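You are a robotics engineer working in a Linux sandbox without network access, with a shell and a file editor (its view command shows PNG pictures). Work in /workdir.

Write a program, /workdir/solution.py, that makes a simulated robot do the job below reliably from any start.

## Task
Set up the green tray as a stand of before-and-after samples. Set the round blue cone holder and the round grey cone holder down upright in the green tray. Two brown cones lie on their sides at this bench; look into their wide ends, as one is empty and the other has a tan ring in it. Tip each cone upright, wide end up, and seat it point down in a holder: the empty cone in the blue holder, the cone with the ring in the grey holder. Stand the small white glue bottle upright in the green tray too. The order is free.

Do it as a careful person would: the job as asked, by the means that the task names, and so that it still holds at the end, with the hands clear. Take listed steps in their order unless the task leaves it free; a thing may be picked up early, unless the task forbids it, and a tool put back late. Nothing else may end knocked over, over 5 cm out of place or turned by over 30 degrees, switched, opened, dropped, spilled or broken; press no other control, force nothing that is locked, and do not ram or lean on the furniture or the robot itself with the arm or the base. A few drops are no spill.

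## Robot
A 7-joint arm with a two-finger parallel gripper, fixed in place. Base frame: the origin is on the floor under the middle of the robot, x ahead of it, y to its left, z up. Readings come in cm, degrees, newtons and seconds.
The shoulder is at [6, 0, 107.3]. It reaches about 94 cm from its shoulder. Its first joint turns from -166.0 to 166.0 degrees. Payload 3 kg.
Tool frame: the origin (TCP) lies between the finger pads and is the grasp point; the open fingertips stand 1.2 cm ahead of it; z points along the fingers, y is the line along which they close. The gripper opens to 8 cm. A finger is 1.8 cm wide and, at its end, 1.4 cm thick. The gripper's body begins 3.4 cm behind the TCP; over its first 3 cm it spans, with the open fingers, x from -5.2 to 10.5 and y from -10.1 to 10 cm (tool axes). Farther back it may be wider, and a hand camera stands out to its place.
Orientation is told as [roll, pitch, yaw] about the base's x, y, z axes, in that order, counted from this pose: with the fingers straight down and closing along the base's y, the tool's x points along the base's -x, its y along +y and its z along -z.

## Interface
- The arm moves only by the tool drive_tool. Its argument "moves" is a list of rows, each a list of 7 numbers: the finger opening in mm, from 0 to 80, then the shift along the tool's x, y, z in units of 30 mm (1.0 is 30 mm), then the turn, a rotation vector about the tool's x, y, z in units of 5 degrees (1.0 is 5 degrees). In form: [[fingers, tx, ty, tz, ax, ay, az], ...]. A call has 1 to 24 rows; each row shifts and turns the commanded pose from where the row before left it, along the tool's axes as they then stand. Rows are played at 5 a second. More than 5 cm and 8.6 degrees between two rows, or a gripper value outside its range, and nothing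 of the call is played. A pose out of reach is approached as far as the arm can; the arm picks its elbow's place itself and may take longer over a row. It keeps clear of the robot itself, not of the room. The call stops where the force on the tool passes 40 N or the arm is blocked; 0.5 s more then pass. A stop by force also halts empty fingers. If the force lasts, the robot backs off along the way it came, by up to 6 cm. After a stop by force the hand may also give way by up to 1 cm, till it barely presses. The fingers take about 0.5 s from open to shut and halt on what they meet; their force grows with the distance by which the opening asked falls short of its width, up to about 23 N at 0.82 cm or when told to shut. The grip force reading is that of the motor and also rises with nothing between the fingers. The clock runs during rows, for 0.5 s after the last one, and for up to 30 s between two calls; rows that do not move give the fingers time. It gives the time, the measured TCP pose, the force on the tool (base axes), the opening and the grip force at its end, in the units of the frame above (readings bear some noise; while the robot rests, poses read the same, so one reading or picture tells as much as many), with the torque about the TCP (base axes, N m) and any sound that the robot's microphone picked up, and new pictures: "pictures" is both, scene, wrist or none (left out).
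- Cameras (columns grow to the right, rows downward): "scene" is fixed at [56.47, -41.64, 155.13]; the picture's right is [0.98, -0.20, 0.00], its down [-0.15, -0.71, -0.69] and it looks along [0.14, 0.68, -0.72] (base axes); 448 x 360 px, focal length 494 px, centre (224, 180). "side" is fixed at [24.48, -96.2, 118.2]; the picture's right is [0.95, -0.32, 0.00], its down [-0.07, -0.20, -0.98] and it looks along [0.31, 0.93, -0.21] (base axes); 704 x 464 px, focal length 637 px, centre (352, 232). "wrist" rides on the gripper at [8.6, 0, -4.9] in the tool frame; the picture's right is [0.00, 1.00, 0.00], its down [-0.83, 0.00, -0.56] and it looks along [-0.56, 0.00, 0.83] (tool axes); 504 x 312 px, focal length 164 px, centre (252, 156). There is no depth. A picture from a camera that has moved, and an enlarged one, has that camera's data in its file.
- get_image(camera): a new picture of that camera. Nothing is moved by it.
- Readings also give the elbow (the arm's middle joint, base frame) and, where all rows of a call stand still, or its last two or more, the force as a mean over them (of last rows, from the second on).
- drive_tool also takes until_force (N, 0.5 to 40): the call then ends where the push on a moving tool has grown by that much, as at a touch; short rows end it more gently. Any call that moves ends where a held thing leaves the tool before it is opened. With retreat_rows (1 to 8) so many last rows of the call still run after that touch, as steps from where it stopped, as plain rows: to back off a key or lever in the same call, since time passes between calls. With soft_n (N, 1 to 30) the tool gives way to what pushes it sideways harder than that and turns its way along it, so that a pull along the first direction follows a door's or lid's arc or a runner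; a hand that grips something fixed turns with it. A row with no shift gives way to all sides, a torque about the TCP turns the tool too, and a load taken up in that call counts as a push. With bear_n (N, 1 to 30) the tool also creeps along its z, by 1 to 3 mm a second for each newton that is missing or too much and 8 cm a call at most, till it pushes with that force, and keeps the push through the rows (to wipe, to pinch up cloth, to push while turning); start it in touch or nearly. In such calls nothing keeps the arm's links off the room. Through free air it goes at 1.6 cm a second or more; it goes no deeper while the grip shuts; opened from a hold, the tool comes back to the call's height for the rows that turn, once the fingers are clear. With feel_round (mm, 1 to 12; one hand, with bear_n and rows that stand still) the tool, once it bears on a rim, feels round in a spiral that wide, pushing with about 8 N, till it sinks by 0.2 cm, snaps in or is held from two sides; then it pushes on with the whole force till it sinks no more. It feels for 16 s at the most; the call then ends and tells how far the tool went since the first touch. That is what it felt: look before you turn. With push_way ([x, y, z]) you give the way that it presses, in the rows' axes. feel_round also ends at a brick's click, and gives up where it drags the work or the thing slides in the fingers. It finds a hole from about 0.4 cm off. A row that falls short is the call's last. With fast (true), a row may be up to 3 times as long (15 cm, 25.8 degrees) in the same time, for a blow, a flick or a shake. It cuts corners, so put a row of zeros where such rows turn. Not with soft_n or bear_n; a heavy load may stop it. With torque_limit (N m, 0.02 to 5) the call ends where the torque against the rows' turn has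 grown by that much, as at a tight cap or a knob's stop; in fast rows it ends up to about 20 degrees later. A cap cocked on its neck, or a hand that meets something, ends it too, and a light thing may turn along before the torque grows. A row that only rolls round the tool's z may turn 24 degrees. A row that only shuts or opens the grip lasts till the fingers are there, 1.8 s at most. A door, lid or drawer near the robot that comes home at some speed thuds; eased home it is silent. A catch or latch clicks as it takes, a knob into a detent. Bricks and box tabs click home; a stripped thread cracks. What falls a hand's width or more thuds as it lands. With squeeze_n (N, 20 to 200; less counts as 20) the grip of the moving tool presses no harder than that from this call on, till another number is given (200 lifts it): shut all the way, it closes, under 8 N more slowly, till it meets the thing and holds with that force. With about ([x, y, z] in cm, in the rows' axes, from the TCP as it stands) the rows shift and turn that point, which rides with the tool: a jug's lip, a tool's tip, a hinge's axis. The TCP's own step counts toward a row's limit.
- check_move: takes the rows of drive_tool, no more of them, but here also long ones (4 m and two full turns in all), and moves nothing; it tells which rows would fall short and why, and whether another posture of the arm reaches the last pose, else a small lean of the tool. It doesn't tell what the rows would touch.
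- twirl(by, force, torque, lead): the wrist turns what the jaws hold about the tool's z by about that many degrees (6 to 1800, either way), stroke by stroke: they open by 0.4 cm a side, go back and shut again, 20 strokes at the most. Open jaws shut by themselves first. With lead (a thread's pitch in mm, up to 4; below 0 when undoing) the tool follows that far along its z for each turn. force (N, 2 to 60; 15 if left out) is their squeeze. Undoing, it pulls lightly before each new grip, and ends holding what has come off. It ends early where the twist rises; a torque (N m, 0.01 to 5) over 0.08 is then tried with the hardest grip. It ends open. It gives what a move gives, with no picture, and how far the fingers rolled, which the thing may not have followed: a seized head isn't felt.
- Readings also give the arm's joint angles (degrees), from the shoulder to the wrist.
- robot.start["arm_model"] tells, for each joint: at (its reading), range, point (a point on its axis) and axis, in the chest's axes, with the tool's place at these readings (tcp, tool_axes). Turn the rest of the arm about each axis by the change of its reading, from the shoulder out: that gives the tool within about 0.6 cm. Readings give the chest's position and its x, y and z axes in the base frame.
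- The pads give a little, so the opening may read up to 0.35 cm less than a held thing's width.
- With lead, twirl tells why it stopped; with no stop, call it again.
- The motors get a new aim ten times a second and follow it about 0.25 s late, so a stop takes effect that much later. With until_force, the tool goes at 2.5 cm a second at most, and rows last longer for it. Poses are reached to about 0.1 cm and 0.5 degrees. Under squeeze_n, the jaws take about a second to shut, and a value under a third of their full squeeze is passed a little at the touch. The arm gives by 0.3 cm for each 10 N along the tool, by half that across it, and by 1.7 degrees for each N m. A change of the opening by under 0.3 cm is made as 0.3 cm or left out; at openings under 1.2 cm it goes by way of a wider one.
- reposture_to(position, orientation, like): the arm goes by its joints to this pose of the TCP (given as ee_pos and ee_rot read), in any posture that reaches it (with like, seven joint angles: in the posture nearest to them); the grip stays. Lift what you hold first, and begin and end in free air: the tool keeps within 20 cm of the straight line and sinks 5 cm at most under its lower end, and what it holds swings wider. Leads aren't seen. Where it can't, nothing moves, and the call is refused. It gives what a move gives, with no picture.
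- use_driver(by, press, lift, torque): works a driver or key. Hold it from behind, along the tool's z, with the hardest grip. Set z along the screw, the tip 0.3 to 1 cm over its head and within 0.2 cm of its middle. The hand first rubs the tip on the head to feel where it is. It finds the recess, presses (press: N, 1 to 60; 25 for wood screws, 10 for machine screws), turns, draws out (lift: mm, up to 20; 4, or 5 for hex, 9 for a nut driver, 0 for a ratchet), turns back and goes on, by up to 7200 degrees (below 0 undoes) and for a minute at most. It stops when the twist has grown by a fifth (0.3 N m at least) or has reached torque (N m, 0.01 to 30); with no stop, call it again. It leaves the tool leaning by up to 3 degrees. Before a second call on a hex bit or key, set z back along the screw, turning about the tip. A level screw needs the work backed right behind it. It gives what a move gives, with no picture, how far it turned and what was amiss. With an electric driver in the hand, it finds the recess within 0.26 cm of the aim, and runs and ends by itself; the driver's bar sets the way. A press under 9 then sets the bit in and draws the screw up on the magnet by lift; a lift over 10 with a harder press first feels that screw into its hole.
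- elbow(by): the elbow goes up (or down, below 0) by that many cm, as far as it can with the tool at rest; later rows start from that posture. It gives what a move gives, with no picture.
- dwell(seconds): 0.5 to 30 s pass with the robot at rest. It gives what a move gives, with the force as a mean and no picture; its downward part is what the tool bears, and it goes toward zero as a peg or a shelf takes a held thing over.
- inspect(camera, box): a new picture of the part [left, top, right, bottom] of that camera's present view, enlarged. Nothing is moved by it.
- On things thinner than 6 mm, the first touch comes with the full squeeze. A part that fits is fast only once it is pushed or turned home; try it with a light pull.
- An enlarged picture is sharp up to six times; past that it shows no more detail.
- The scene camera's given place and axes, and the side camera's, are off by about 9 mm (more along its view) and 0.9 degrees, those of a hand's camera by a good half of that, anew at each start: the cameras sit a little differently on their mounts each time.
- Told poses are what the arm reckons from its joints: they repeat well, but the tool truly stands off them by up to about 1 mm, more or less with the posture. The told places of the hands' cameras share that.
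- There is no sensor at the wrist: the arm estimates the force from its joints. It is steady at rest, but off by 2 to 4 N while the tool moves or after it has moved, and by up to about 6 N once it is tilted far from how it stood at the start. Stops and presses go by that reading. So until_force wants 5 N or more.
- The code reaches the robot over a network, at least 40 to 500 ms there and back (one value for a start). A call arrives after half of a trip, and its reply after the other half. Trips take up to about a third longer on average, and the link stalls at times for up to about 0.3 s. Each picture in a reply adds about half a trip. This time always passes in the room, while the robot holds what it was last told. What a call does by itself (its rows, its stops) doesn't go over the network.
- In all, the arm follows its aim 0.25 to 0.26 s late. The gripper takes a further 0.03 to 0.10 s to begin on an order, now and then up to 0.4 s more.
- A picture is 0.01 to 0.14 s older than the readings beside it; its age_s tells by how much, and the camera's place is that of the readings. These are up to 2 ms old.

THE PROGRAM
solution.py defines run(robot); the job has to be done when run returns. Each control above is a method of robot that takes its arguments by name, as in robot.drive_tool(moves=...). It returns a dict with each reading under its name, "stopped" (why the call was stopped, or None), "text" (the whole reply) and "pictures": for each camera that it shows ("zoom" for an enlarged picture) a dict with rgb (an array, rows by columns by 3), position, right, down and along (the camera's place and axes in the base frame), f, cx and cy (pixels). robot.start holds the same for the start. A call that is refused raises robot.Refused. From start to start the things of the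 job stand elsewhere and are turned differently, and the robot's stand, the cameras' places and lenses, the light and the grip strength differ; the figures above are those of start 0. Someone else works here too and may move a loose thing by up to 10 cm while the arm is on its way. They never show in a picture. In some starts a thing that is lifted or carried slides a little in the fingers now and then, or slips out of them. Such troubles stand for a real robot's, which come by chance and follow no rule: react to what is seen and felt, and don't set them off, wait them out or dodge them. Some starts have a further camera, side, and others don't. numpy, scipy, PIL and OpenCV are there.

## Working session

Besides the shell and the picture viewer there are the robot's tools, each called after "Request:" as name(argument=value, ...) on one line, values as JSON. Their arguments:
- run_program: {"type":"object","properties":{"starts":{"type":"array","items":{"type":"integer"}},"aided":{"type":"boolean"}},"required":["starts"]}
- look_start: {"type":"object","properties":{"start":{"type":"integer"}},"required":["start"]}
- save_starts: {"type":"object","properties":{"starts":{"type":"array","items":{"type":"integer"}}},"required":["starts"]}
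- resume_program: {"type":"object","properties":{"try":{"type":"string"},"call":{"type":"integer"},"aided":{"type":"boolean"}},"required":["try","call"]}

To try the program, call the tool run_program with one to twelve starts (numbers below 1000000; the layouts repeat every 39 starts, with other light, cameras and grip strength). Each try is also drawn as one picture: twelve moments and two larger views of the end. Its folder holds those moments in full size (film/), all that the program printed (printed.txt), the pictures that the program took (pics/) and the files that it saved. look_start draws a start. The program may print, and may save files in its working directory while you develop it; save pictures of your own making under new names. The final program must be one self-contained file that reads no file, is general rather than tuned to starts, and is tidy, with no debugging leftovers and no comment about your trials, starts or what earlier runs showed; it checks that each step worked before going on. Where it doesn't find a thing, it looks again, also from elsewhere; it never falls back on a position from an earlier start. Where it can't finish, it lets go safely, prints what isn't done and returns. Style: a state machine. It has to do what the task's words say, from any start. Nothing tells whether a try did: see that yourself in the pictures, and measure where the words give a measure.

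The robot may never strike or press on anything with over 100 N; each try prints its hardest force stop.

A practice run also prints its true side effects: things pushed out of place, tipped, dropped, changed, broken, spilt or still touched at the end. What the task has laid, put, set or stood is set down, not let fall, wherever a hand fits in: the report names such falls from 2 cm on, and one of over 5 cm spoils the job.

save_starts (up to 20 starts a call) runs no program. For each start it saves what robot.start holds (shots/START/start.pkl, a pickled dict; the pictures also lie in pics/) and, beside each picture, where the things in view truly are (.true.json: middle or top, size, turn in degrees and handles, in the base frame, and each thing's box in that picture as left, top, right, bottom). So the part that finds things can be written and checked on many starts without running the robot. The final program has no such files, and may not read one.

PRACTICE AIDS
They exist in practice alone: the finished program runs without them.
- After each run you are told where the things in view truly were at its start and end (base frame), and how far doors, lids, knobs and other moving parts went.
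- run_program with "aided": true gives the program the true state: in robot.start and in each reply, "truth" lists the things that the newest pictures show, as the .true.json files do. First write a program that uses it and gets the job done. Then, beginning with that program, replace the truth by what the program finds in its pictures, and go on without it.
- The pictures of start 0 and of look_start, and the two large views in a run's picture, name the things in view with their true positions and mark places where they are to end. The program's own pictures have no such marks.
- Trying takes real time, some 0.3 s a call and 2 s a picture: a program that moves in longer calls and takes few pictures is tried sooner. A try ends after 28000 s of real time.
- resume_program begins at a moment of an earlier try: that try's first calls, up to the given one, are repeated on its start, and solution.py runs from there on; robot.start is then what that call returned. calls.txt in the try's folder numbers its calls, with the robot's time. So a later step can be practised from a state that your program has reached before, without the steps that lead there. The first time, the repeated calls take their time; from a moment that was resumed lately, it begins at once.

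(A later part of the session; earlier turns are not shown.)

Request:
run_program(starts=[1015,1080,1002,1111,1025,1123,1034,1096,1083,1116,1103,1148])

```text
start 1015: the program ran to its end; ended at 337 s after 185 calls; force stops 0; side effects: none; picture: runs/063_start1015/film.png
truly, at the start (base frame, cm): cone holder middle [32.9, 81.1, 77.6], turned -172.0 degrees; green packing tray top [13.0, 71.0, 75.4], turned 0.0 degrees; cone holder middle [33.0, 61.0, 77.6], turned 0.0 degrees; brown cone middle [45.2, 59.6, 76.8], turned 75.0 degrees; blue cone holder top [32.9, 81.1, 75.5], turned -172.0 degrees; finished cone middle [7.6, 63.7, 77.2], turned 175.0 degrees; grey cone holder top [33.0, 61.0, 75.5], turned 0.0 degrees; glue bottle middle [50.5, 79.1, 80.4], turned -26.0 degrees
truly, at the end (base frame, cm): cone holder middle [13.1, 63.0, 78.0], turned -156.0 degrees; green packing tray top [13.0, 71.0, 75.4], turned 0.0 degrees; cone holder middle [13.0, 79.0, 78.0], turned -22.0 degrees; brown cone middle [13.1, 63.0, 80.8], turned 144.0 degrees; blue cone holder top [13.1, 63.0, 75.9], turned -156.0 degrees; finished cone middle [13.0, 79.0, 80.8], turned -141.0 degrees; grey cone holder top [13.0, 79.0, 75.9], turned -22.0 degrees; glue bottle middle [12.9, 71.1, 80.8], turned 97.0 degrees; green packing tray middle [13.0, 71.0, 77.5], turned 0.0 degrees; black backpack middle [-14.2, 79.6, 82.5], turned 0.0 degrees; tied cable coil middle [4.0, 96.5, 75.8], turned -60.0 degrees; orange box middle [10.0, 110.7, 117.0], turned 6.0 degrees; marker pen middle [-2.5, 109.2, 115.4], turned -4.0 degrees; blue label box middle [19.5, 111.5, 115.9], turned 6.0 degrees; marker pen middle [32.5, 108.8, 115.4], turned 3.0 degrees
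truly, parts that move: drill feed lever turns from 0 (shut) to 75 (open) degrees: -0 at the start, -0 to -0 on the way, -0 at the end
The grey holder slipped out of the fingers.
The stand of samples is set up.

start 1080: the program ran to its end; ended at 235 s after 127 calls; force stops 0; side effects: none; picture: runs/063_start1080/film.png
truly, at the start (base frame, cm): cone holder middle [75.6, 45.4, 77.6], turned 27.0 degrees; green packing tray top [53.3, 35.1, 75.4], turned 136.0 degrees; cone holder middle [62.9, 16.3, 77.6], turned -45.0 degrees; brown cone middle [70.6, 6.7, 76.8], turned 30.0 degrees; blue cone holder top [75.6, 45.4, 75.5], turned 27.0 degrees; finished cone middle [62.3, 36.6, 77.2], turned -49.0 degrees; grey cone holder top [62.9, 16.3, 75.5], turned -45.0 degrees; glue bottle middle [82.9, -6.3, 80.4], turned 79.0 degrees; green packing tray middle [53.3, 35.1, 77.5], turned 136.0 degrees
truly, at the end (base frame, cm): cone holder middle [59.0, 41.0, 78.0], turned -127.0 degrees; green packing tray top [53.3, 35.1, 75.4], turned 136.0 degrees; cone holder middle [47.6, 29.2, 78.0], turned 37.0 degrees; brown cone middle [59.0, 41.0, 80.8], turned -7.0 degrees; blue cone holder top [59.0, 41.0, 75.9], turned -127.0 degrees; finished cone middle [47.6, 29.2, 80.8], turned -83.0 degrees; grey cone holder top [47.6, 29.2, 75.9], turned 37.0 degrees; glue bottle middle [53.3, 35.2, 80.8], turned 37.0 degrees; green packing tray middle [53.3, 35.1, 77.5], turned 136.0 degrees; black backpack middle [42.7, 62.8, 82.5], turned -45.0 degrees; tied cable coil middle [67.5, 61.9, 75.8], turned -105.0 degrees; marker pen middle [71.9, 75.5, 115.4], turned -49.0 degrees; orange box middle [81.8, 67.7, 117.0], turned -39.0 degrees
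truly, parts that move: drill feed lever turns from 0 (shut) to 75 (open) degrees: -0 at the start, -0 to -0 on the way, -0 at the end
The stand of samples is set up.

start 1002: the program ran to its end; ended at 270 s after 137 calls; force stops 0; side effects: none; picture: runs/063_start1002/film.png
truly, at the start (base frame, cm): cone holder middle [75.6, 45.3, 77.6], turned 27.0 degrees; green packing tray top [53.3, 35.1, 75.4], turned 136.0 degrees; cone holder middle [62.9, 16.3, 77.6], turned -45.0 degrees; brown cone middle [70.6, 6.6, 76.8], turned 30.0 degrees; blue cone holder top [75.6, 45.3, 75.5], turned 27.0 degrees; finished cone middle [62.3, 36.5, 77.2], turned -49.0 degrees; grey cone holder top [62.9, 16.3, 75.5], turned -45.0 degrees; glue bottle middle [82.9, -6.3, 80.4], turned 79.0 degrees; green packing tray middle [53.3, 35.1, 77.5], turned 136.0 degrees
truly, at the end (base frame, cm): cone holder middle [58.8, 40.8, 78.0], turned -146.0 degrees; green packing tray top [53.3, 35.1, 75.4], turned 136.0 degrees; cone holder middle [47.5, 29.2, 78.0], turned 36.0 degrees; brown cone middle [58.8, 40.8, 80.8], turned -146.0 degrees; blue cone holder top [58.8, 40.8, 75.9], turned -146.0 degrees; finished cone middle [47.5, 29.2, 80.8], turned -84.0 degrees; grey cone holder top [47.5, 29.2, 75.9], turned 36.0 degrees; glue bottle middle [53.1, 35.1, 80.8], turned 32.0 degrees; green packing tray middle [53.3, 35.1, 77.5], turned 136.0 degrees; black backpack middle [42.7, 62.8, 82.5], turned -45.0 degrees; tied cable coil middle [67.5, 61.9, 75.8], turned -105.0 degrees; marker pen middle [71.9, 75.4, 115.4], turned -49.0 degrees; orange box middle [81.8, 67.7, 117.0], turned -39.0 degrees
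The stand of samples is set up.

start 1111: the program ran to its end; ended at 323 s after 176 calls; force stops 0; side effects: none; picture: runs/063_start1111/film.png
truly, at the start (base frame, cm): cone holder middle [46.9, 73.2, 77.6], turned -88.0 degrees; green packing tray top [13.0, 71.0, 75.4], turned 0.0 degrees; cone holder middle [33.0, 61.0, 77.6], turned 0.0 degrees; brown cone middle [45.2, 59.6, 76.8], turned 75.0 degrees; blue cone holder top [46.9, 73.2, 75.5], turned -88.0 degrees; finished cone middle [7.6, 63.7, 77.2], turned 175.0 degrees; grey cone holder top [33.0, 61.0, 75.5], turned 0.0 degrees; glue bottle middle [58.2, 71.7, 80.4], turned -161.0 degrees; green packing tray middle [13.0, 71.0, 77.5], turned 0.0 degrees
truly, at the end (base frame, cm): cone holder middle [13.2, 63.1, 78.0], turned -46.0 degrees; green packing tray top [13.0, 71.0, 75.4], turned 0.0 degrees; cone holder middle [12.6, 78.9, 78.0], turned -38.0 degrees; brown cone middle [13.2, 63.1, 80.8], turned 134.0 degrees; blue cone holder top [13.2, 63.1, 75.9], turned -46.0 degrees; finished cone middle [12.6, 78.9, 80.8], turned -158.0 degrees; grey cone holder top [12.6, 78.9, 75.9], turned -38.0 degrees; glue bottle middle [18.6, 71.1, 80.8], turned -121.0 degrees; green packing tray middle [13.0, 71.0, 77.5], turned 0.0 degrees; black backpack middle [-14.2, 79.6, 82.5], turned 0.0 degrees; tied cable coil middle [4.0, 96.5, 75.8], turned -60.0 degrees; orange box middle [10.0, 110.7, 117.0], turned 6.0 degrees; marker pen middle [-2.5, 109.2, 115.4], turned -4.0 degrees; blue label box middle [19.5, 111.5, 115.9], turned 6.0 degrees; marker pen middle [32.5, 108.8, 115.4], turned 3.0 degrees
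truly, parts that move: drill feed lever turns from 0 (shut) to 75 (open) degrees: -0 at the start, -0 to -0 on the way, -0 at the end
The blue holder slipped out of the fingers.
The stand of samples is set up.

start 1025: the program ran to its end; ended at 287 s after 153 calls; force stops 0; side effects: none; picture: runs/063_start1025/film.png
truly, at the start (base frame, cm): cone holder middle [33.1, 72.8, 77.6], turned 132.0 degrees; green packing tray top [13.0, 66.0, 75.4], turned 0.0 degrees; cone holder middle [32.1, 59.8, 77.6], turned -1.0 degrees; brown cone middle [45.2, 54.6, 76.8], turned 75.0 degrees; blue cone holder top [33.1, 72.8, 75.5], turned 132.0 degrees; finished cone middle [7.6, 58.7, 77.2], turned 175.0 degrees; grey cone holder top [32.1, 59.8, 75.5], turned -1.0 degrees; glue bottle middle [56.3, 74.7, 80.4], turned -147.0 degrees
truly, at the end (base frame, cm): cone holder middle [12.9, 57.6, 78.0], turned -155.0 degrees; green packing tray top [13.0, 66.0, 75.4], turned 0.0 degrees; cone holder middle [7.5, 74.1, 78.0], turned 24.0 degrees; brown cone middle [12.9, 57.6, 81.4], turned 163.0 degrees; blue cone holder top [12.9, 57.6, 75.9], turned -155.0 degrees; finished cone middle [7.5, 74.1, 80.8], turned -156.0 degrees; grey cone holder top [7.5, 74.1, 75.9], turned 24.0 degrees; glue bottle middle [12.9, 66.0, 80.8], turned -104.0 degrees; green packing tray middle [13.0, 66.0, 77.5], turned 0.0 degrees; black backpack middle [-14.2, 74.6, 82.5], turned 0.0 degrees; tied cable coil middle [4.0, 91.5, 75.8], turned -60.0 degrees; marker pen middle [-2.5, 104.2, 115.4], turned -4.0 degrees; orange box middle [10.0, 105.7, 117.0], turned 6.0 degrees; blue label box middle [19.5, 106.5, 115.9], turned 6.0 degrees; marker pen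 middle [32.5, 103.8, 115.4], turned 3.0 degrees
The stand of samples is set up.

start 1123: the program ran to its end; ended at 354 s after 172 calls; force stops 0; side effects: none; picture: runs/063_start1123/film.png
truly, at the start (base frame, cm): cone holder middle [89.4, 35.2, 77.6], turned 83.0 degrees; green packing tray top [55.8, 37.5, 75.4], turned -45.0 degrees; cone holder middle [62.9, 16.3, 77.6], turned -45.0 degrees; brown cone middle [70.6, 6.7, 76.8], turned 30.0 degrees; blue cone holder top [89.4, 35.2, 75.5], turned 83.0 degrees; finished cone middle [46.9, 36.2, 77.2], turned 130.0 degrees; grey cone holder top [62.9, 16.3, 75.5], turned -45.0 degrees; glue bottle middle [99.4, 5.8, 80.4], turned -50.0 degrees
truly, at the end (base frame, cm): cone holder middle [59.8, 33.4, 78.0], turned 78.0 degrees; green packing tray top [55.9, 37.5, 75.4], turned -45.0 degrees; cone holder middle [57.7, 47.1, 78.0], turned -137.0 degrees; brown cone middle [59.8, 33.4, 80.8], turned -162.0 degrees; blue cone holder top [59.8, 33.4, 75.9], turned 78.0 degrees; finished cone middle [57.7, 47.1, 80.8], turned 163.0 degrees; grey cone holder top [57.7, 47.1, 75.9], turned -137.0 degrees; glue bottle middle [49.9, 31.8, 80.8], turned -89.0 degrees; green packing tray middle [55.9, 37.5, 77.5], turned -45.0 degrees; black backpack middle [42.7, 62.8, 82.5], turned -45.0 degrees; tied cable coil middle [67.5, 61.9, 75.8], turned -105.0 degrees; orange box middle [81.8, 67.7, 117.0], turned -39.0 degrees; marker pen middle [71.9, 75.5, 115.4], turned -49.0 degrees; blue label box middle [89.1, 61.6, 115.9], turned -39.0 degrees; marker pen middle [96.4, 50.5, 115.4], turned -42.0 degrees
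The stand of samples is set up.

start 1034: the program ran to its end; ended at 266 s after 137 calls; force stops 0; side effects: none; picture: runs/063_start1034/film.png
truly, at the start (base frame, cm): cone holder middle [40.8, 74.5, 77.6], turned 122.0 degrees; green packing tray top [13.0, 66.0, 75.4], turned 0.0 degrees; cone holder middle [33.0, 56.0, 77.6], turned 0.0 degrees; brown cone middle [45.2, 54.6, 76.8], turned 75.0 degrees; blue cone holder top [40.8, 74.5, 75.5], turned 122.0 degrees; finished cone middle [7.6, 58.7, 77.2], turned 175.0 degrees; grey cone holder top [33.0, 56.0, 75.5], turned 0.0 degrees; glue bottle middle [58.5, 72.0, 80.4], turned 111.0 degrees; green packing tray middle [13.0, 66.0, 77.5], turned 0.0 degrees; black backpack middle [-14.2, 74.6, 82.5], turned 0.0 degrees; backpack strap middle [-11.2, 48.6, 67.6]; backpack strap middle [-19.7, 48.5, 64.6]; tied cable coil middle [4.0, 91.5, 75.8], turned -60.0 degrees
truly, at the end (base frame, cm): cone holder middle [12.9, 57.9, 78.0], turned 140.0 degrees; green packing tray top [13.0, 66.0, 75.4], turned 0.0 degrees; cone holder middle [12.9, 74.1, 78.0], turned 84.0 degrees; brown cone middle [12.9, 57.9, 80.8], turned 140.0 degrees; blue cone holder top [12.9, 57.9, 75.9], turned 140.0 degrees; finished cone middle [12.9, 74.1, 80.8], turned 144.0 degrees; grey cone holder top [12.9, 74.1, 75.9], turned 84.0 degrees; glue bottle middle [12.9, 66.1, 80.8], turned 143.0 degrees; green packing tray middle [13.0, 66.0, 77.5], turned 0.0 degrees; backpack strap middle [-11.2, 48.6, 67.6]; black backpack middle [-14.2, 74.6, 82.5], turned 0.0 degrees; backpack strap middle [-19.7, 48.5, 64.6]
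truly, parts that move: drill feed lever turns from 0 (shut) to 75 (open) degrees: -0 at the start, -0 to -0 on the way, -0 at the end
The stand of samples is set up.

start 1096: the program ran to its end; ended at 294 s after 143 calls; force stops 0; side effects: none; picture: runs/063_start1096/film.png
truly, at the start (base frame, cm): cone holder middle [83.9, 33.6, 77.6], turned 0.0 degrees; green packing tray top [55.8, 37.5, 75.4], turned -45.0 degrees; cone holder middle [74.0, 23.9, 77.6], turned 149.0 degrees; brown cone middle [70.6, 6.7, 76.8], turned 30.0 degrees; blue cone holder top [83.9, 33.6, 75.5], turned 0.0 degrees; finished cone middle [46.9, 36.2, 77.2], turned 130.0 degrees; grey cone holder top [74.0, 23.9, 75.5], turned 149.0 degrees; glue bottle middle [95.9, 7.1, 80.4], turned 28.0 degrees
truly, at the end (base frame, cm): cone holder middle [46.2, 35.6, 78.0], turned 40.0 degrees; green packing tray top [55.8, 37.5, 75.4], turned -45.0 degrees; cone holder middle [57.8, 46.9, 78.0], turned 151.0 degrees; brown cone middle [46.2, 35.6, 80.8], turned 100.0 degrees; blue cone holder top [46.2, 35.6, 75.9], turned 40.0 degrees; finished cone middle [57.8, 46.9, 80.8], turned 151.0 degrees; grey cone holder top [57.8, 46.9, 75.9], turned 151.0 degrees; glue bottle middle [55.6, 37.7, 80.8], turned 163.0 degrees; green packing tray middle [55.8, 37.5, 77.5], turned -45.0 degrees; black backpack middle [42.7, 62.8, 82.5], turned -45.0 degrees; tied cable coil middle [67.5, 61.9, 75.8], turned -105.0 degrees; orange box middle [81.8, 67.7, 117.0], turned -39.0 degrees; marker pen middle [71.9, 75.5, 115.4], turned -49.0 degrees; blue label box middle [89.1, 61.6, 115.9], turned -39.0 degrees; marker pen middle [96.4, 50.5, 115.4], turned -42.0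 degrees
truly, parts that move: drill feed lever turns from 0 (shut) to 75 (open) degrees: -0 at the start, -0 to -0 on the way, -0 at the end
The stand of samples is set up.

start 1083: the program ran to its end; ended at 362 s after 189 calls; force stops 0; side effects: holder tipped; holder was dropped, not set down; picture: runs/063_start1083/film.png
truly, at the start (base frame, cm): cone holder middle [92.2, 17.0, 77.6], turned 1.0 degrees; green packing tray top [56.6, 38.5, 75.4], turned -47.0 degrees; cone holder middle [74.0, 23.8, 77.6], turned 136.0 degrees; brown cone middle [70.6, 6.6, 76.8], turned 30.0 degrees; blue cone holder top [92.2, 17.0, 75.5], turned 1.0 degrees; finished cone middle [47.5, 37.4, 77.2], turned 128.0 degrees; grey cone holder top [74.0, 23.8, 75.5], turned 136.0 degrees; glue bottle middle [80.2, -4.2, 80.4], turned 55.0 degrees; drill feed lever middle [23.6, 73.5, 111.5], turned to -0.0 degrees (shut 0.0, open 75.0); black backpack middle [42.7, 62.8, 82.5], turned -45.0 degrees; drill switch middle [11.1, 70.5, 106.4], turned to -12.0 degrees (shut -12.0, open 12.0); drill quill middle [14.8, 74.2, 102.0], slid to -0.0 (shut 0.0, open 4.6); drill chuck middle [14.8, 74.2, 95.0], turned to 0.0 degrees (shut 0.0, open 360.0); green packing tray middle [56.6, 38.5, 77.5], turned -47.0 degrees; backpack strap middle [26.4, 42.3, 67.6]
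truly, at the end (base frame, cm): cone holder middle [54.7, 28.8, 78.0], turned 150.0 degrees; green packing tray top [56.2, 38.8, 75.4], turned -46.0 degrees; cone holder middle [72.6, 28.0, 78.2], turned -96.0 degrees; brown cone middle [54.7, 28.8, 80.8], turned 90.0 degrees; blue cone holder top [54.7, 28.8, 75.9], turned 150.0 degrees; finished cone middle [47.3, 37.4, 77.2], turned 127.0 degrees; grey cone holder top [70.9, 29.1, 78.8], turned -96.0 degrees; glue bottle middle [62.7, 44.2, 80.8], turned 90.0 degrees; tan ring middle [93.4, -10.7, 77.5], turned -162.0 degrees; tan ring middle [92.3, -12.3, 77.1], turned -119.0 degrees; tan ring middle [90.6, -14.9, 75.8], turned 124.0 degrees; tan ring middle [97.2, -7.5, 77.3], turned 146.0 degrees; tan ring middle [97.7, -7.4, 75.8], turned -107.0 degrees; tan ring middle [101.9, -2.8, 78.4], turned 155.0 degrees; tan ring middle [104.2, -1.6, 81.0], turned 56.0 degrees
truly, parts that move: drill feed lever turns from 0 (shut) to 75 (open) degrees: -0 at the start, -0 to -0 on the way, -0 at the end; drill switch turns from -12 (shut) to 12 (open) degrees: -12 at the start, -12 to -12 on the way, -12 at the end; drill quill slides from 0 (shut) to 46 (open) mm: -0 at the start, -0 to -0 on the way, -0 at the end; drill chuck turns from 0 (shut) to 360 (open) degrees: 0 at the start, 0 to 0 on the way, 0 at the end
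The grey holder slipped out of the fingers.
The glue bottle slipped out of the fingers.
Not in place: grey holder, ring cone

start 1116: the program ran to its end; ended at 269 s after 147 calls; force stops 0; side effects: none; picture: runs/063_start1116/film.png
truly, at the start (base frame, cm): cone holder middle [85.7, 39.1, 77.6], turned 151.0 degrees; green packing tray top [55.8, 37.5, 75.4], turned -45.0 degrees; cone holder middle [62.9, 16.3, 77.6], turned -45.0 degrees; brown cone middle [70.6, 6.7, 76.8], turned 30.0 degrees; blue cone holder top [85.7, 39.1, 75.5], turned 151.0 degrees; finished cone middle [46.9, 36.2, 77.2], turned 130.0 degrees; grey cone holder top [62.9, 16.3, 75.5], turned -45.0 degrees; glue bottle middle [92.5, -0.5, 80.4], turned -104.0 degrees; black backpack middle [42.7, 62.8, 82.5], turned -45.0 degrees; backpack strap middle [26.4, 42.3, 67.6]; drill feed lever middle [23.6, 73.5, 111.5], turned to -0.0 degrees (shut 0.0, open 75.0); backpack strap middle [20.3, 48.2, 64.6]; green packing tray middle [55.8, 37.5, 77.5], turned -45.0 degrees; drill cable middle [26.3, 51.6, 58.5]
truly, at the end (base frame, cm): cone holder middle [59.7, 33.5, 78.0], turned -88.0 degrees; green packing tray top [55.9, 37.5, 75.4], turned -45.0 degrees; cone holder middle [57.6, 47.1, 78.0], turned -137.0 degrees; brown cone middle [59.7, 33.5, 80.8], turned 92.0 degrees; blue cone holder top [59.7, 33.5, 75.9], turned -88.0 degrees; finished cone middle [57.6, 47.1, 80.8], turned 162.0 degrees; glue bottle middle [50.1, 31.7, 80.8], turned -121.0 degrees; green packing tray middle [55.9, 37.5, 77.5], turned -45.0 degrees; black backpack middle [42.7, 62.8, 82.5], turned -45.0 degrees; tied cable coil middle [67.5, 61.9, 75.8], turned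 -105.0 degrees; orange box middle [81.8, 67.7, 117.0], turned -39.0 degrees; marker pen middle [71.9, 75.5, 115.4], turned -49.0 degrees; blue label box middle [89.1, 61.6, 115.9], turned -39.0 degrees; marker pen middle [96.4, 50.5, 115.4], turned -42.0 degrees
truly, parts that move: drill feed lever turns from 0 (shut) to 75 (open) degrees: -0 at the start, -0 to -0 on the way, -0 at the end
The stand of samples is set up.

start 1103: the program ran to its end; ended at 238 s after 127 calls; force stops 0; side effects: none; picture: runs/063_start1103/film.png
truly, at the start (base frame, cm): cone holder middle [33.1, 72.8, 77.6], turned 132.0 degrees; green packing tray top [13.0, 66.0, 75.4], turned 0.0 degrees; cone holder middle [32.1, 59.8, 77.6], turned -1.0 degrees; brown cone middle [45.2, 54.6, 76.8], turned 75.0 degrees; blue cone holder top [33.1, 72.8, 75.5], turned 132.0 degrees; finished cone middle [7.6, 58.7, 77.2], turned 175.0 degrees; grey cone holder top [32.1, 59.8, 75.5], turned -1.0 degrees; glue bottle middle [56.3, 74.7, 80.4], turned -147.0 degrees; backpack strap middle [-11.2, 48.6, 67.6]; green packing tray middle [13.0, 66.0, 77.5], turned 0.0 degrees; black backpack middle [-14.2, 74.6, 82.5], turned 0.0 degrees; backpack strap middle [-19.7, 48.5, 64.6]; drill switch middle [-42.0, 57.8, 106.4], turned to -12.0 degrees (shut -12.0, open 12.0); drill cable middle [-17.8, 55.1, 58.5]
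truly, at the end (base frame, cm): cone holder middle [12.8, 57.6, 78.0], turned 83.0 degrees; green packing tray top [13.0, 66.0, 75.4], turned 0.0 degrees; cone holder middle [7.3, 74.2, 78.0], turned -31.0 degrees; brown cone middle [12.8, 57.6, 80.8], turned 143.0 degrees; blue cone holder top [12.8, 57.6, 75.9], turned 83.0 degrees; finished cone middle [7.3, 74.2, 80.8], turned -151.0 degrees; grey cone holder top [7.3, 74.2, 75.9], turned -31.0 degrees; glue bottle middle [12.9, 66.0, 80.8], turned -95.0 degrees; green packing tray middle [13.0, 66.0, 77.5], turned 0.0 degrees; black backpack middle [-14.2, 74.6, 82.5], turned 0.0 degrees; tied cable coil middle [4.0, 91.5, 75.8], turned -60.0 degrees; orange box middle [10.0, 105.7, 117.0], turned 6.0 degrees; marker pen middle [-2.5, 104.2, 115.4], turned -4.0 degrees; blue label box middle [19.5, 106.5, 115.9], turned 6.0 degrees
truly, parts that move: drill switch turns from -12 (shut) to 12 (open) degrees: -12 at the start, -12 to -12 on the way, -12 at the end; drill feed lever turns from 0 (shut) to 75 (open) degrees: -0 at the start, -0 to -0 on the way, -0 at the end
The stand of samples is set up.

start 1148: the program ran to its end; ended at 262 s after 137 calls; force stops 0; side effects: none; picture: runs/063_start1148/film.png
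truly, at the start (base frame, cm): cone holder middle [58.9, 62.7, 77.6], turned 19.0 degrees; green packing tray top [13.0, 66.0, 75.4], turned 0.0 degrees; cone holder middle [33.0, 56.0, 77.6], turned 0.0 degrees; brown cone middle [45.2, 54.6, 76.8], turned 75.0 degrees; blue cone holder top [58.9, 62.7, 75.5], turned 19.0 degrees; finished cone middle [7.6, 58.7, 77.2], turned 175.0 degrees; grey cone holder top [33.0, 56.0, 75.5], turned 0.0 degrees; glue bottle middle [51.3, 74.1, 80.4], turned -21.0 degrees; green packing tray middle [13.0, 66.0, 77.5], turned 0.0 degrees
truly, at the end (base frame, cm): cone holder middle [18.8, 65.9, 78.0], turned -172.0 degrees; green packing tray top [13.0, 66.0, 75.4], turned 0.0 degrees; cone holder middle [7.3, 74.3, 78.0], turned 29.0 degrees; brown cone middle [18.8, 65.9, 80.8], turned 128.0 degrees; blue cone holder top [18.8, 65.9, 75.9], turned -172.0 degrees; finished cone middle [7.3, 74.3, 80.8], turned -151.0 degrees; grey cone holder top [7.3, 74.3, 75.9], turned 29.0 degrees; glue bottle middle [12.9, 57.8, 80.8], turned -130.0 degrees; green packing tray middle [13.0, 66.0, 77.5], turned 0.0 degrees; black backpack middle [-14.2, 74.6, 82.5], turned 0.0 degrees; tied cable coil middle [4.0, 91.5, 75.8], turned -60.0 degrees; marker pen middle [-2.5, 104.2, 115.4], turned -4.0 degrees
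The stand of samples is set up.
```

```bash
cd /workdir; cat v/show.sh; bash v/show.sh runs/063_start1083/dev.txt 170 | head -90
```

```text
# compact view of a dev log
grep -v -E "^(grasp    -> CARRY|approach -> GRASP|carry    -> CARRY|      touch|      find|      ring |      check)" $1 | sed -E 's/ q \[.*//; s/ cpu=[0-9.]+//; s/  +/ /g; s/ t=[0-9]+//; s/ op [0-9.]+$//' | cut -c1-${2:-130} | awk '/^(identify|review|search)/{i=1;print $1,$2,$3,$4;next} /^(plan|survey)/{i=0} !(i&&/^ (green|grey|blue|glue|ring|empty) [a-z]+ \[/)'
[('RLIMIT_AS', (-1, -1)), ('RLIMIT_CPU', (-1, -1)), ('RLIMIT_DATA', (-1, -1)), ('RLIMIT_RSS', (-1, -1))]
survey -> IDENTIFY pic=7 M233/337 [ 0.35 0.53 0.14 -0.15 -0.41 -0.11] 3138
 green tray [56.6 38.55 77.5 ] 
 blue holder [92.33 17.1 77.6 ] 
 first cone [47.53 37.41 77.15] 
 second cone [70.68 6.78 76.75] 
 grey holder [74. 23.84 77.6 ] 
 glue bottle [80.31 -4.19 80.4 ] 
identify -> PLAN pic=9
plan -> APPROACH pic=9 M238/337 grey holder final=1 | r72.1 a19 z78.7 tilt0 to15 | r71.8 a38 z79.1 tilt0 to15
 STOP stopped in row 10: the held thing left the tool; the commanded pose is now the measured one [1.9, -1.5, -1.6]
 travel FAILED r71.8 a38 z80.6 tilt0 to15 from r71.9 a31 z85.7 tilt0 to-102
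carry -> PLAN pic=12 M238/337
plan -> SEARCH pic=12 M238/337 grey holder final=1 | r72.0 a19 z78.7 tilt0 to15 | r71.8 a38 z79.1 tilt0 to15
search -> PLAN pic=14
plan -> APPROACH pic=14 M238/337 blue holder final=1 | r87.8 a11 z79.1 tilt34 to-13 | r56.5 a31 z79.5 tilt34 to120
carry -> PLACE pic=18 M238/337
place -> PLAN pic=19 M238/337
plan -> APPROACH pic=19 M238/337 glue bottle final=1 | r74.3 a-3 z79.3 tilt32 to-76 | r71.6 a38 z79.7 tilt32 to15
 STOP stopped in row 5: the held thing left the tool; the commanded pose is now the measured one [0.9, -0.4, -0.7]
 travel FAILED r71.6 a38 z81.2 tilt32 to15 from r71.4 a-3 z88.9 tilt32 to-76
carry -> PLAN pic=22 M238/337
plan -> SEARCH pic=22 M238/337 glue bottle final=1 | r74.2 a-3 z79.3 tilt32 to-76 | r71.6 a38 z79.7 tilt32 to15
search -> PLAN pic=24
plan -> APPROACH pic=24 M238/337 glue bottle final=0 | r77.2 a-1 z77.1 tilt18 to-92 | r83.6 a8 z77.1 tilt18 to-1
 slid 1.93 0.2
carry -> PLACE pic=28 M238/337
place -> PLAN pic=29 M238/337
plan -> APPROACH pic=29 M238/337 glue bottle final=0 | r81.0 a8 z76.6 tilt27 to-7 | r79.6 a11 z79.4 tilt63 to-41
 slid 0.20 0.7
carry -> PLACE pic=33 M238/337
place -> PLAN pic=34 M238/337
plan -> APPROACH pic=34 M238/337 glue bottle final=1 | r79.6 a10 z79.3 tilt32 to6 | r71.6 a38 z79.7 tilt32 to15
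carry -> PLACE pic=38 M238/337
place -> PLAN pic=39 M238/337
plan -> APPROACH pic=39 M238/337 empty cone final=1 | r66.4 a2 z79.4 tilt45 to96 | r55.3 a31 z85.9 tilt32 to0
 travel FAILED r67.6 a-4 z87.2 tilt45 to102 from r66.0 a37 z89.0 tilt32 to16
approach -> PLAN pic=39 M238/337
plan -> APPROACH pic=39 M238/337 empty cone final=1 | r66.4 a2 z79.4 tilt45 to96 | r55.3 a31 z85.9 tilt32 to0
 track blue holder HIDDEN 
carry -> PLACE pic=43 M238/337
place -> PLAN pic=44 M238/337
plan -> REVIEW pic=44 M238/337 
 track grey holder HIDDEN 
review -> PLAN pic=46
plan -> SEARCH pic=46 M238/337 
search -> PLAN pic=51
plan -> LEAVE pic=51 M238/337 
leave -> None pic=51 M238/337 
```

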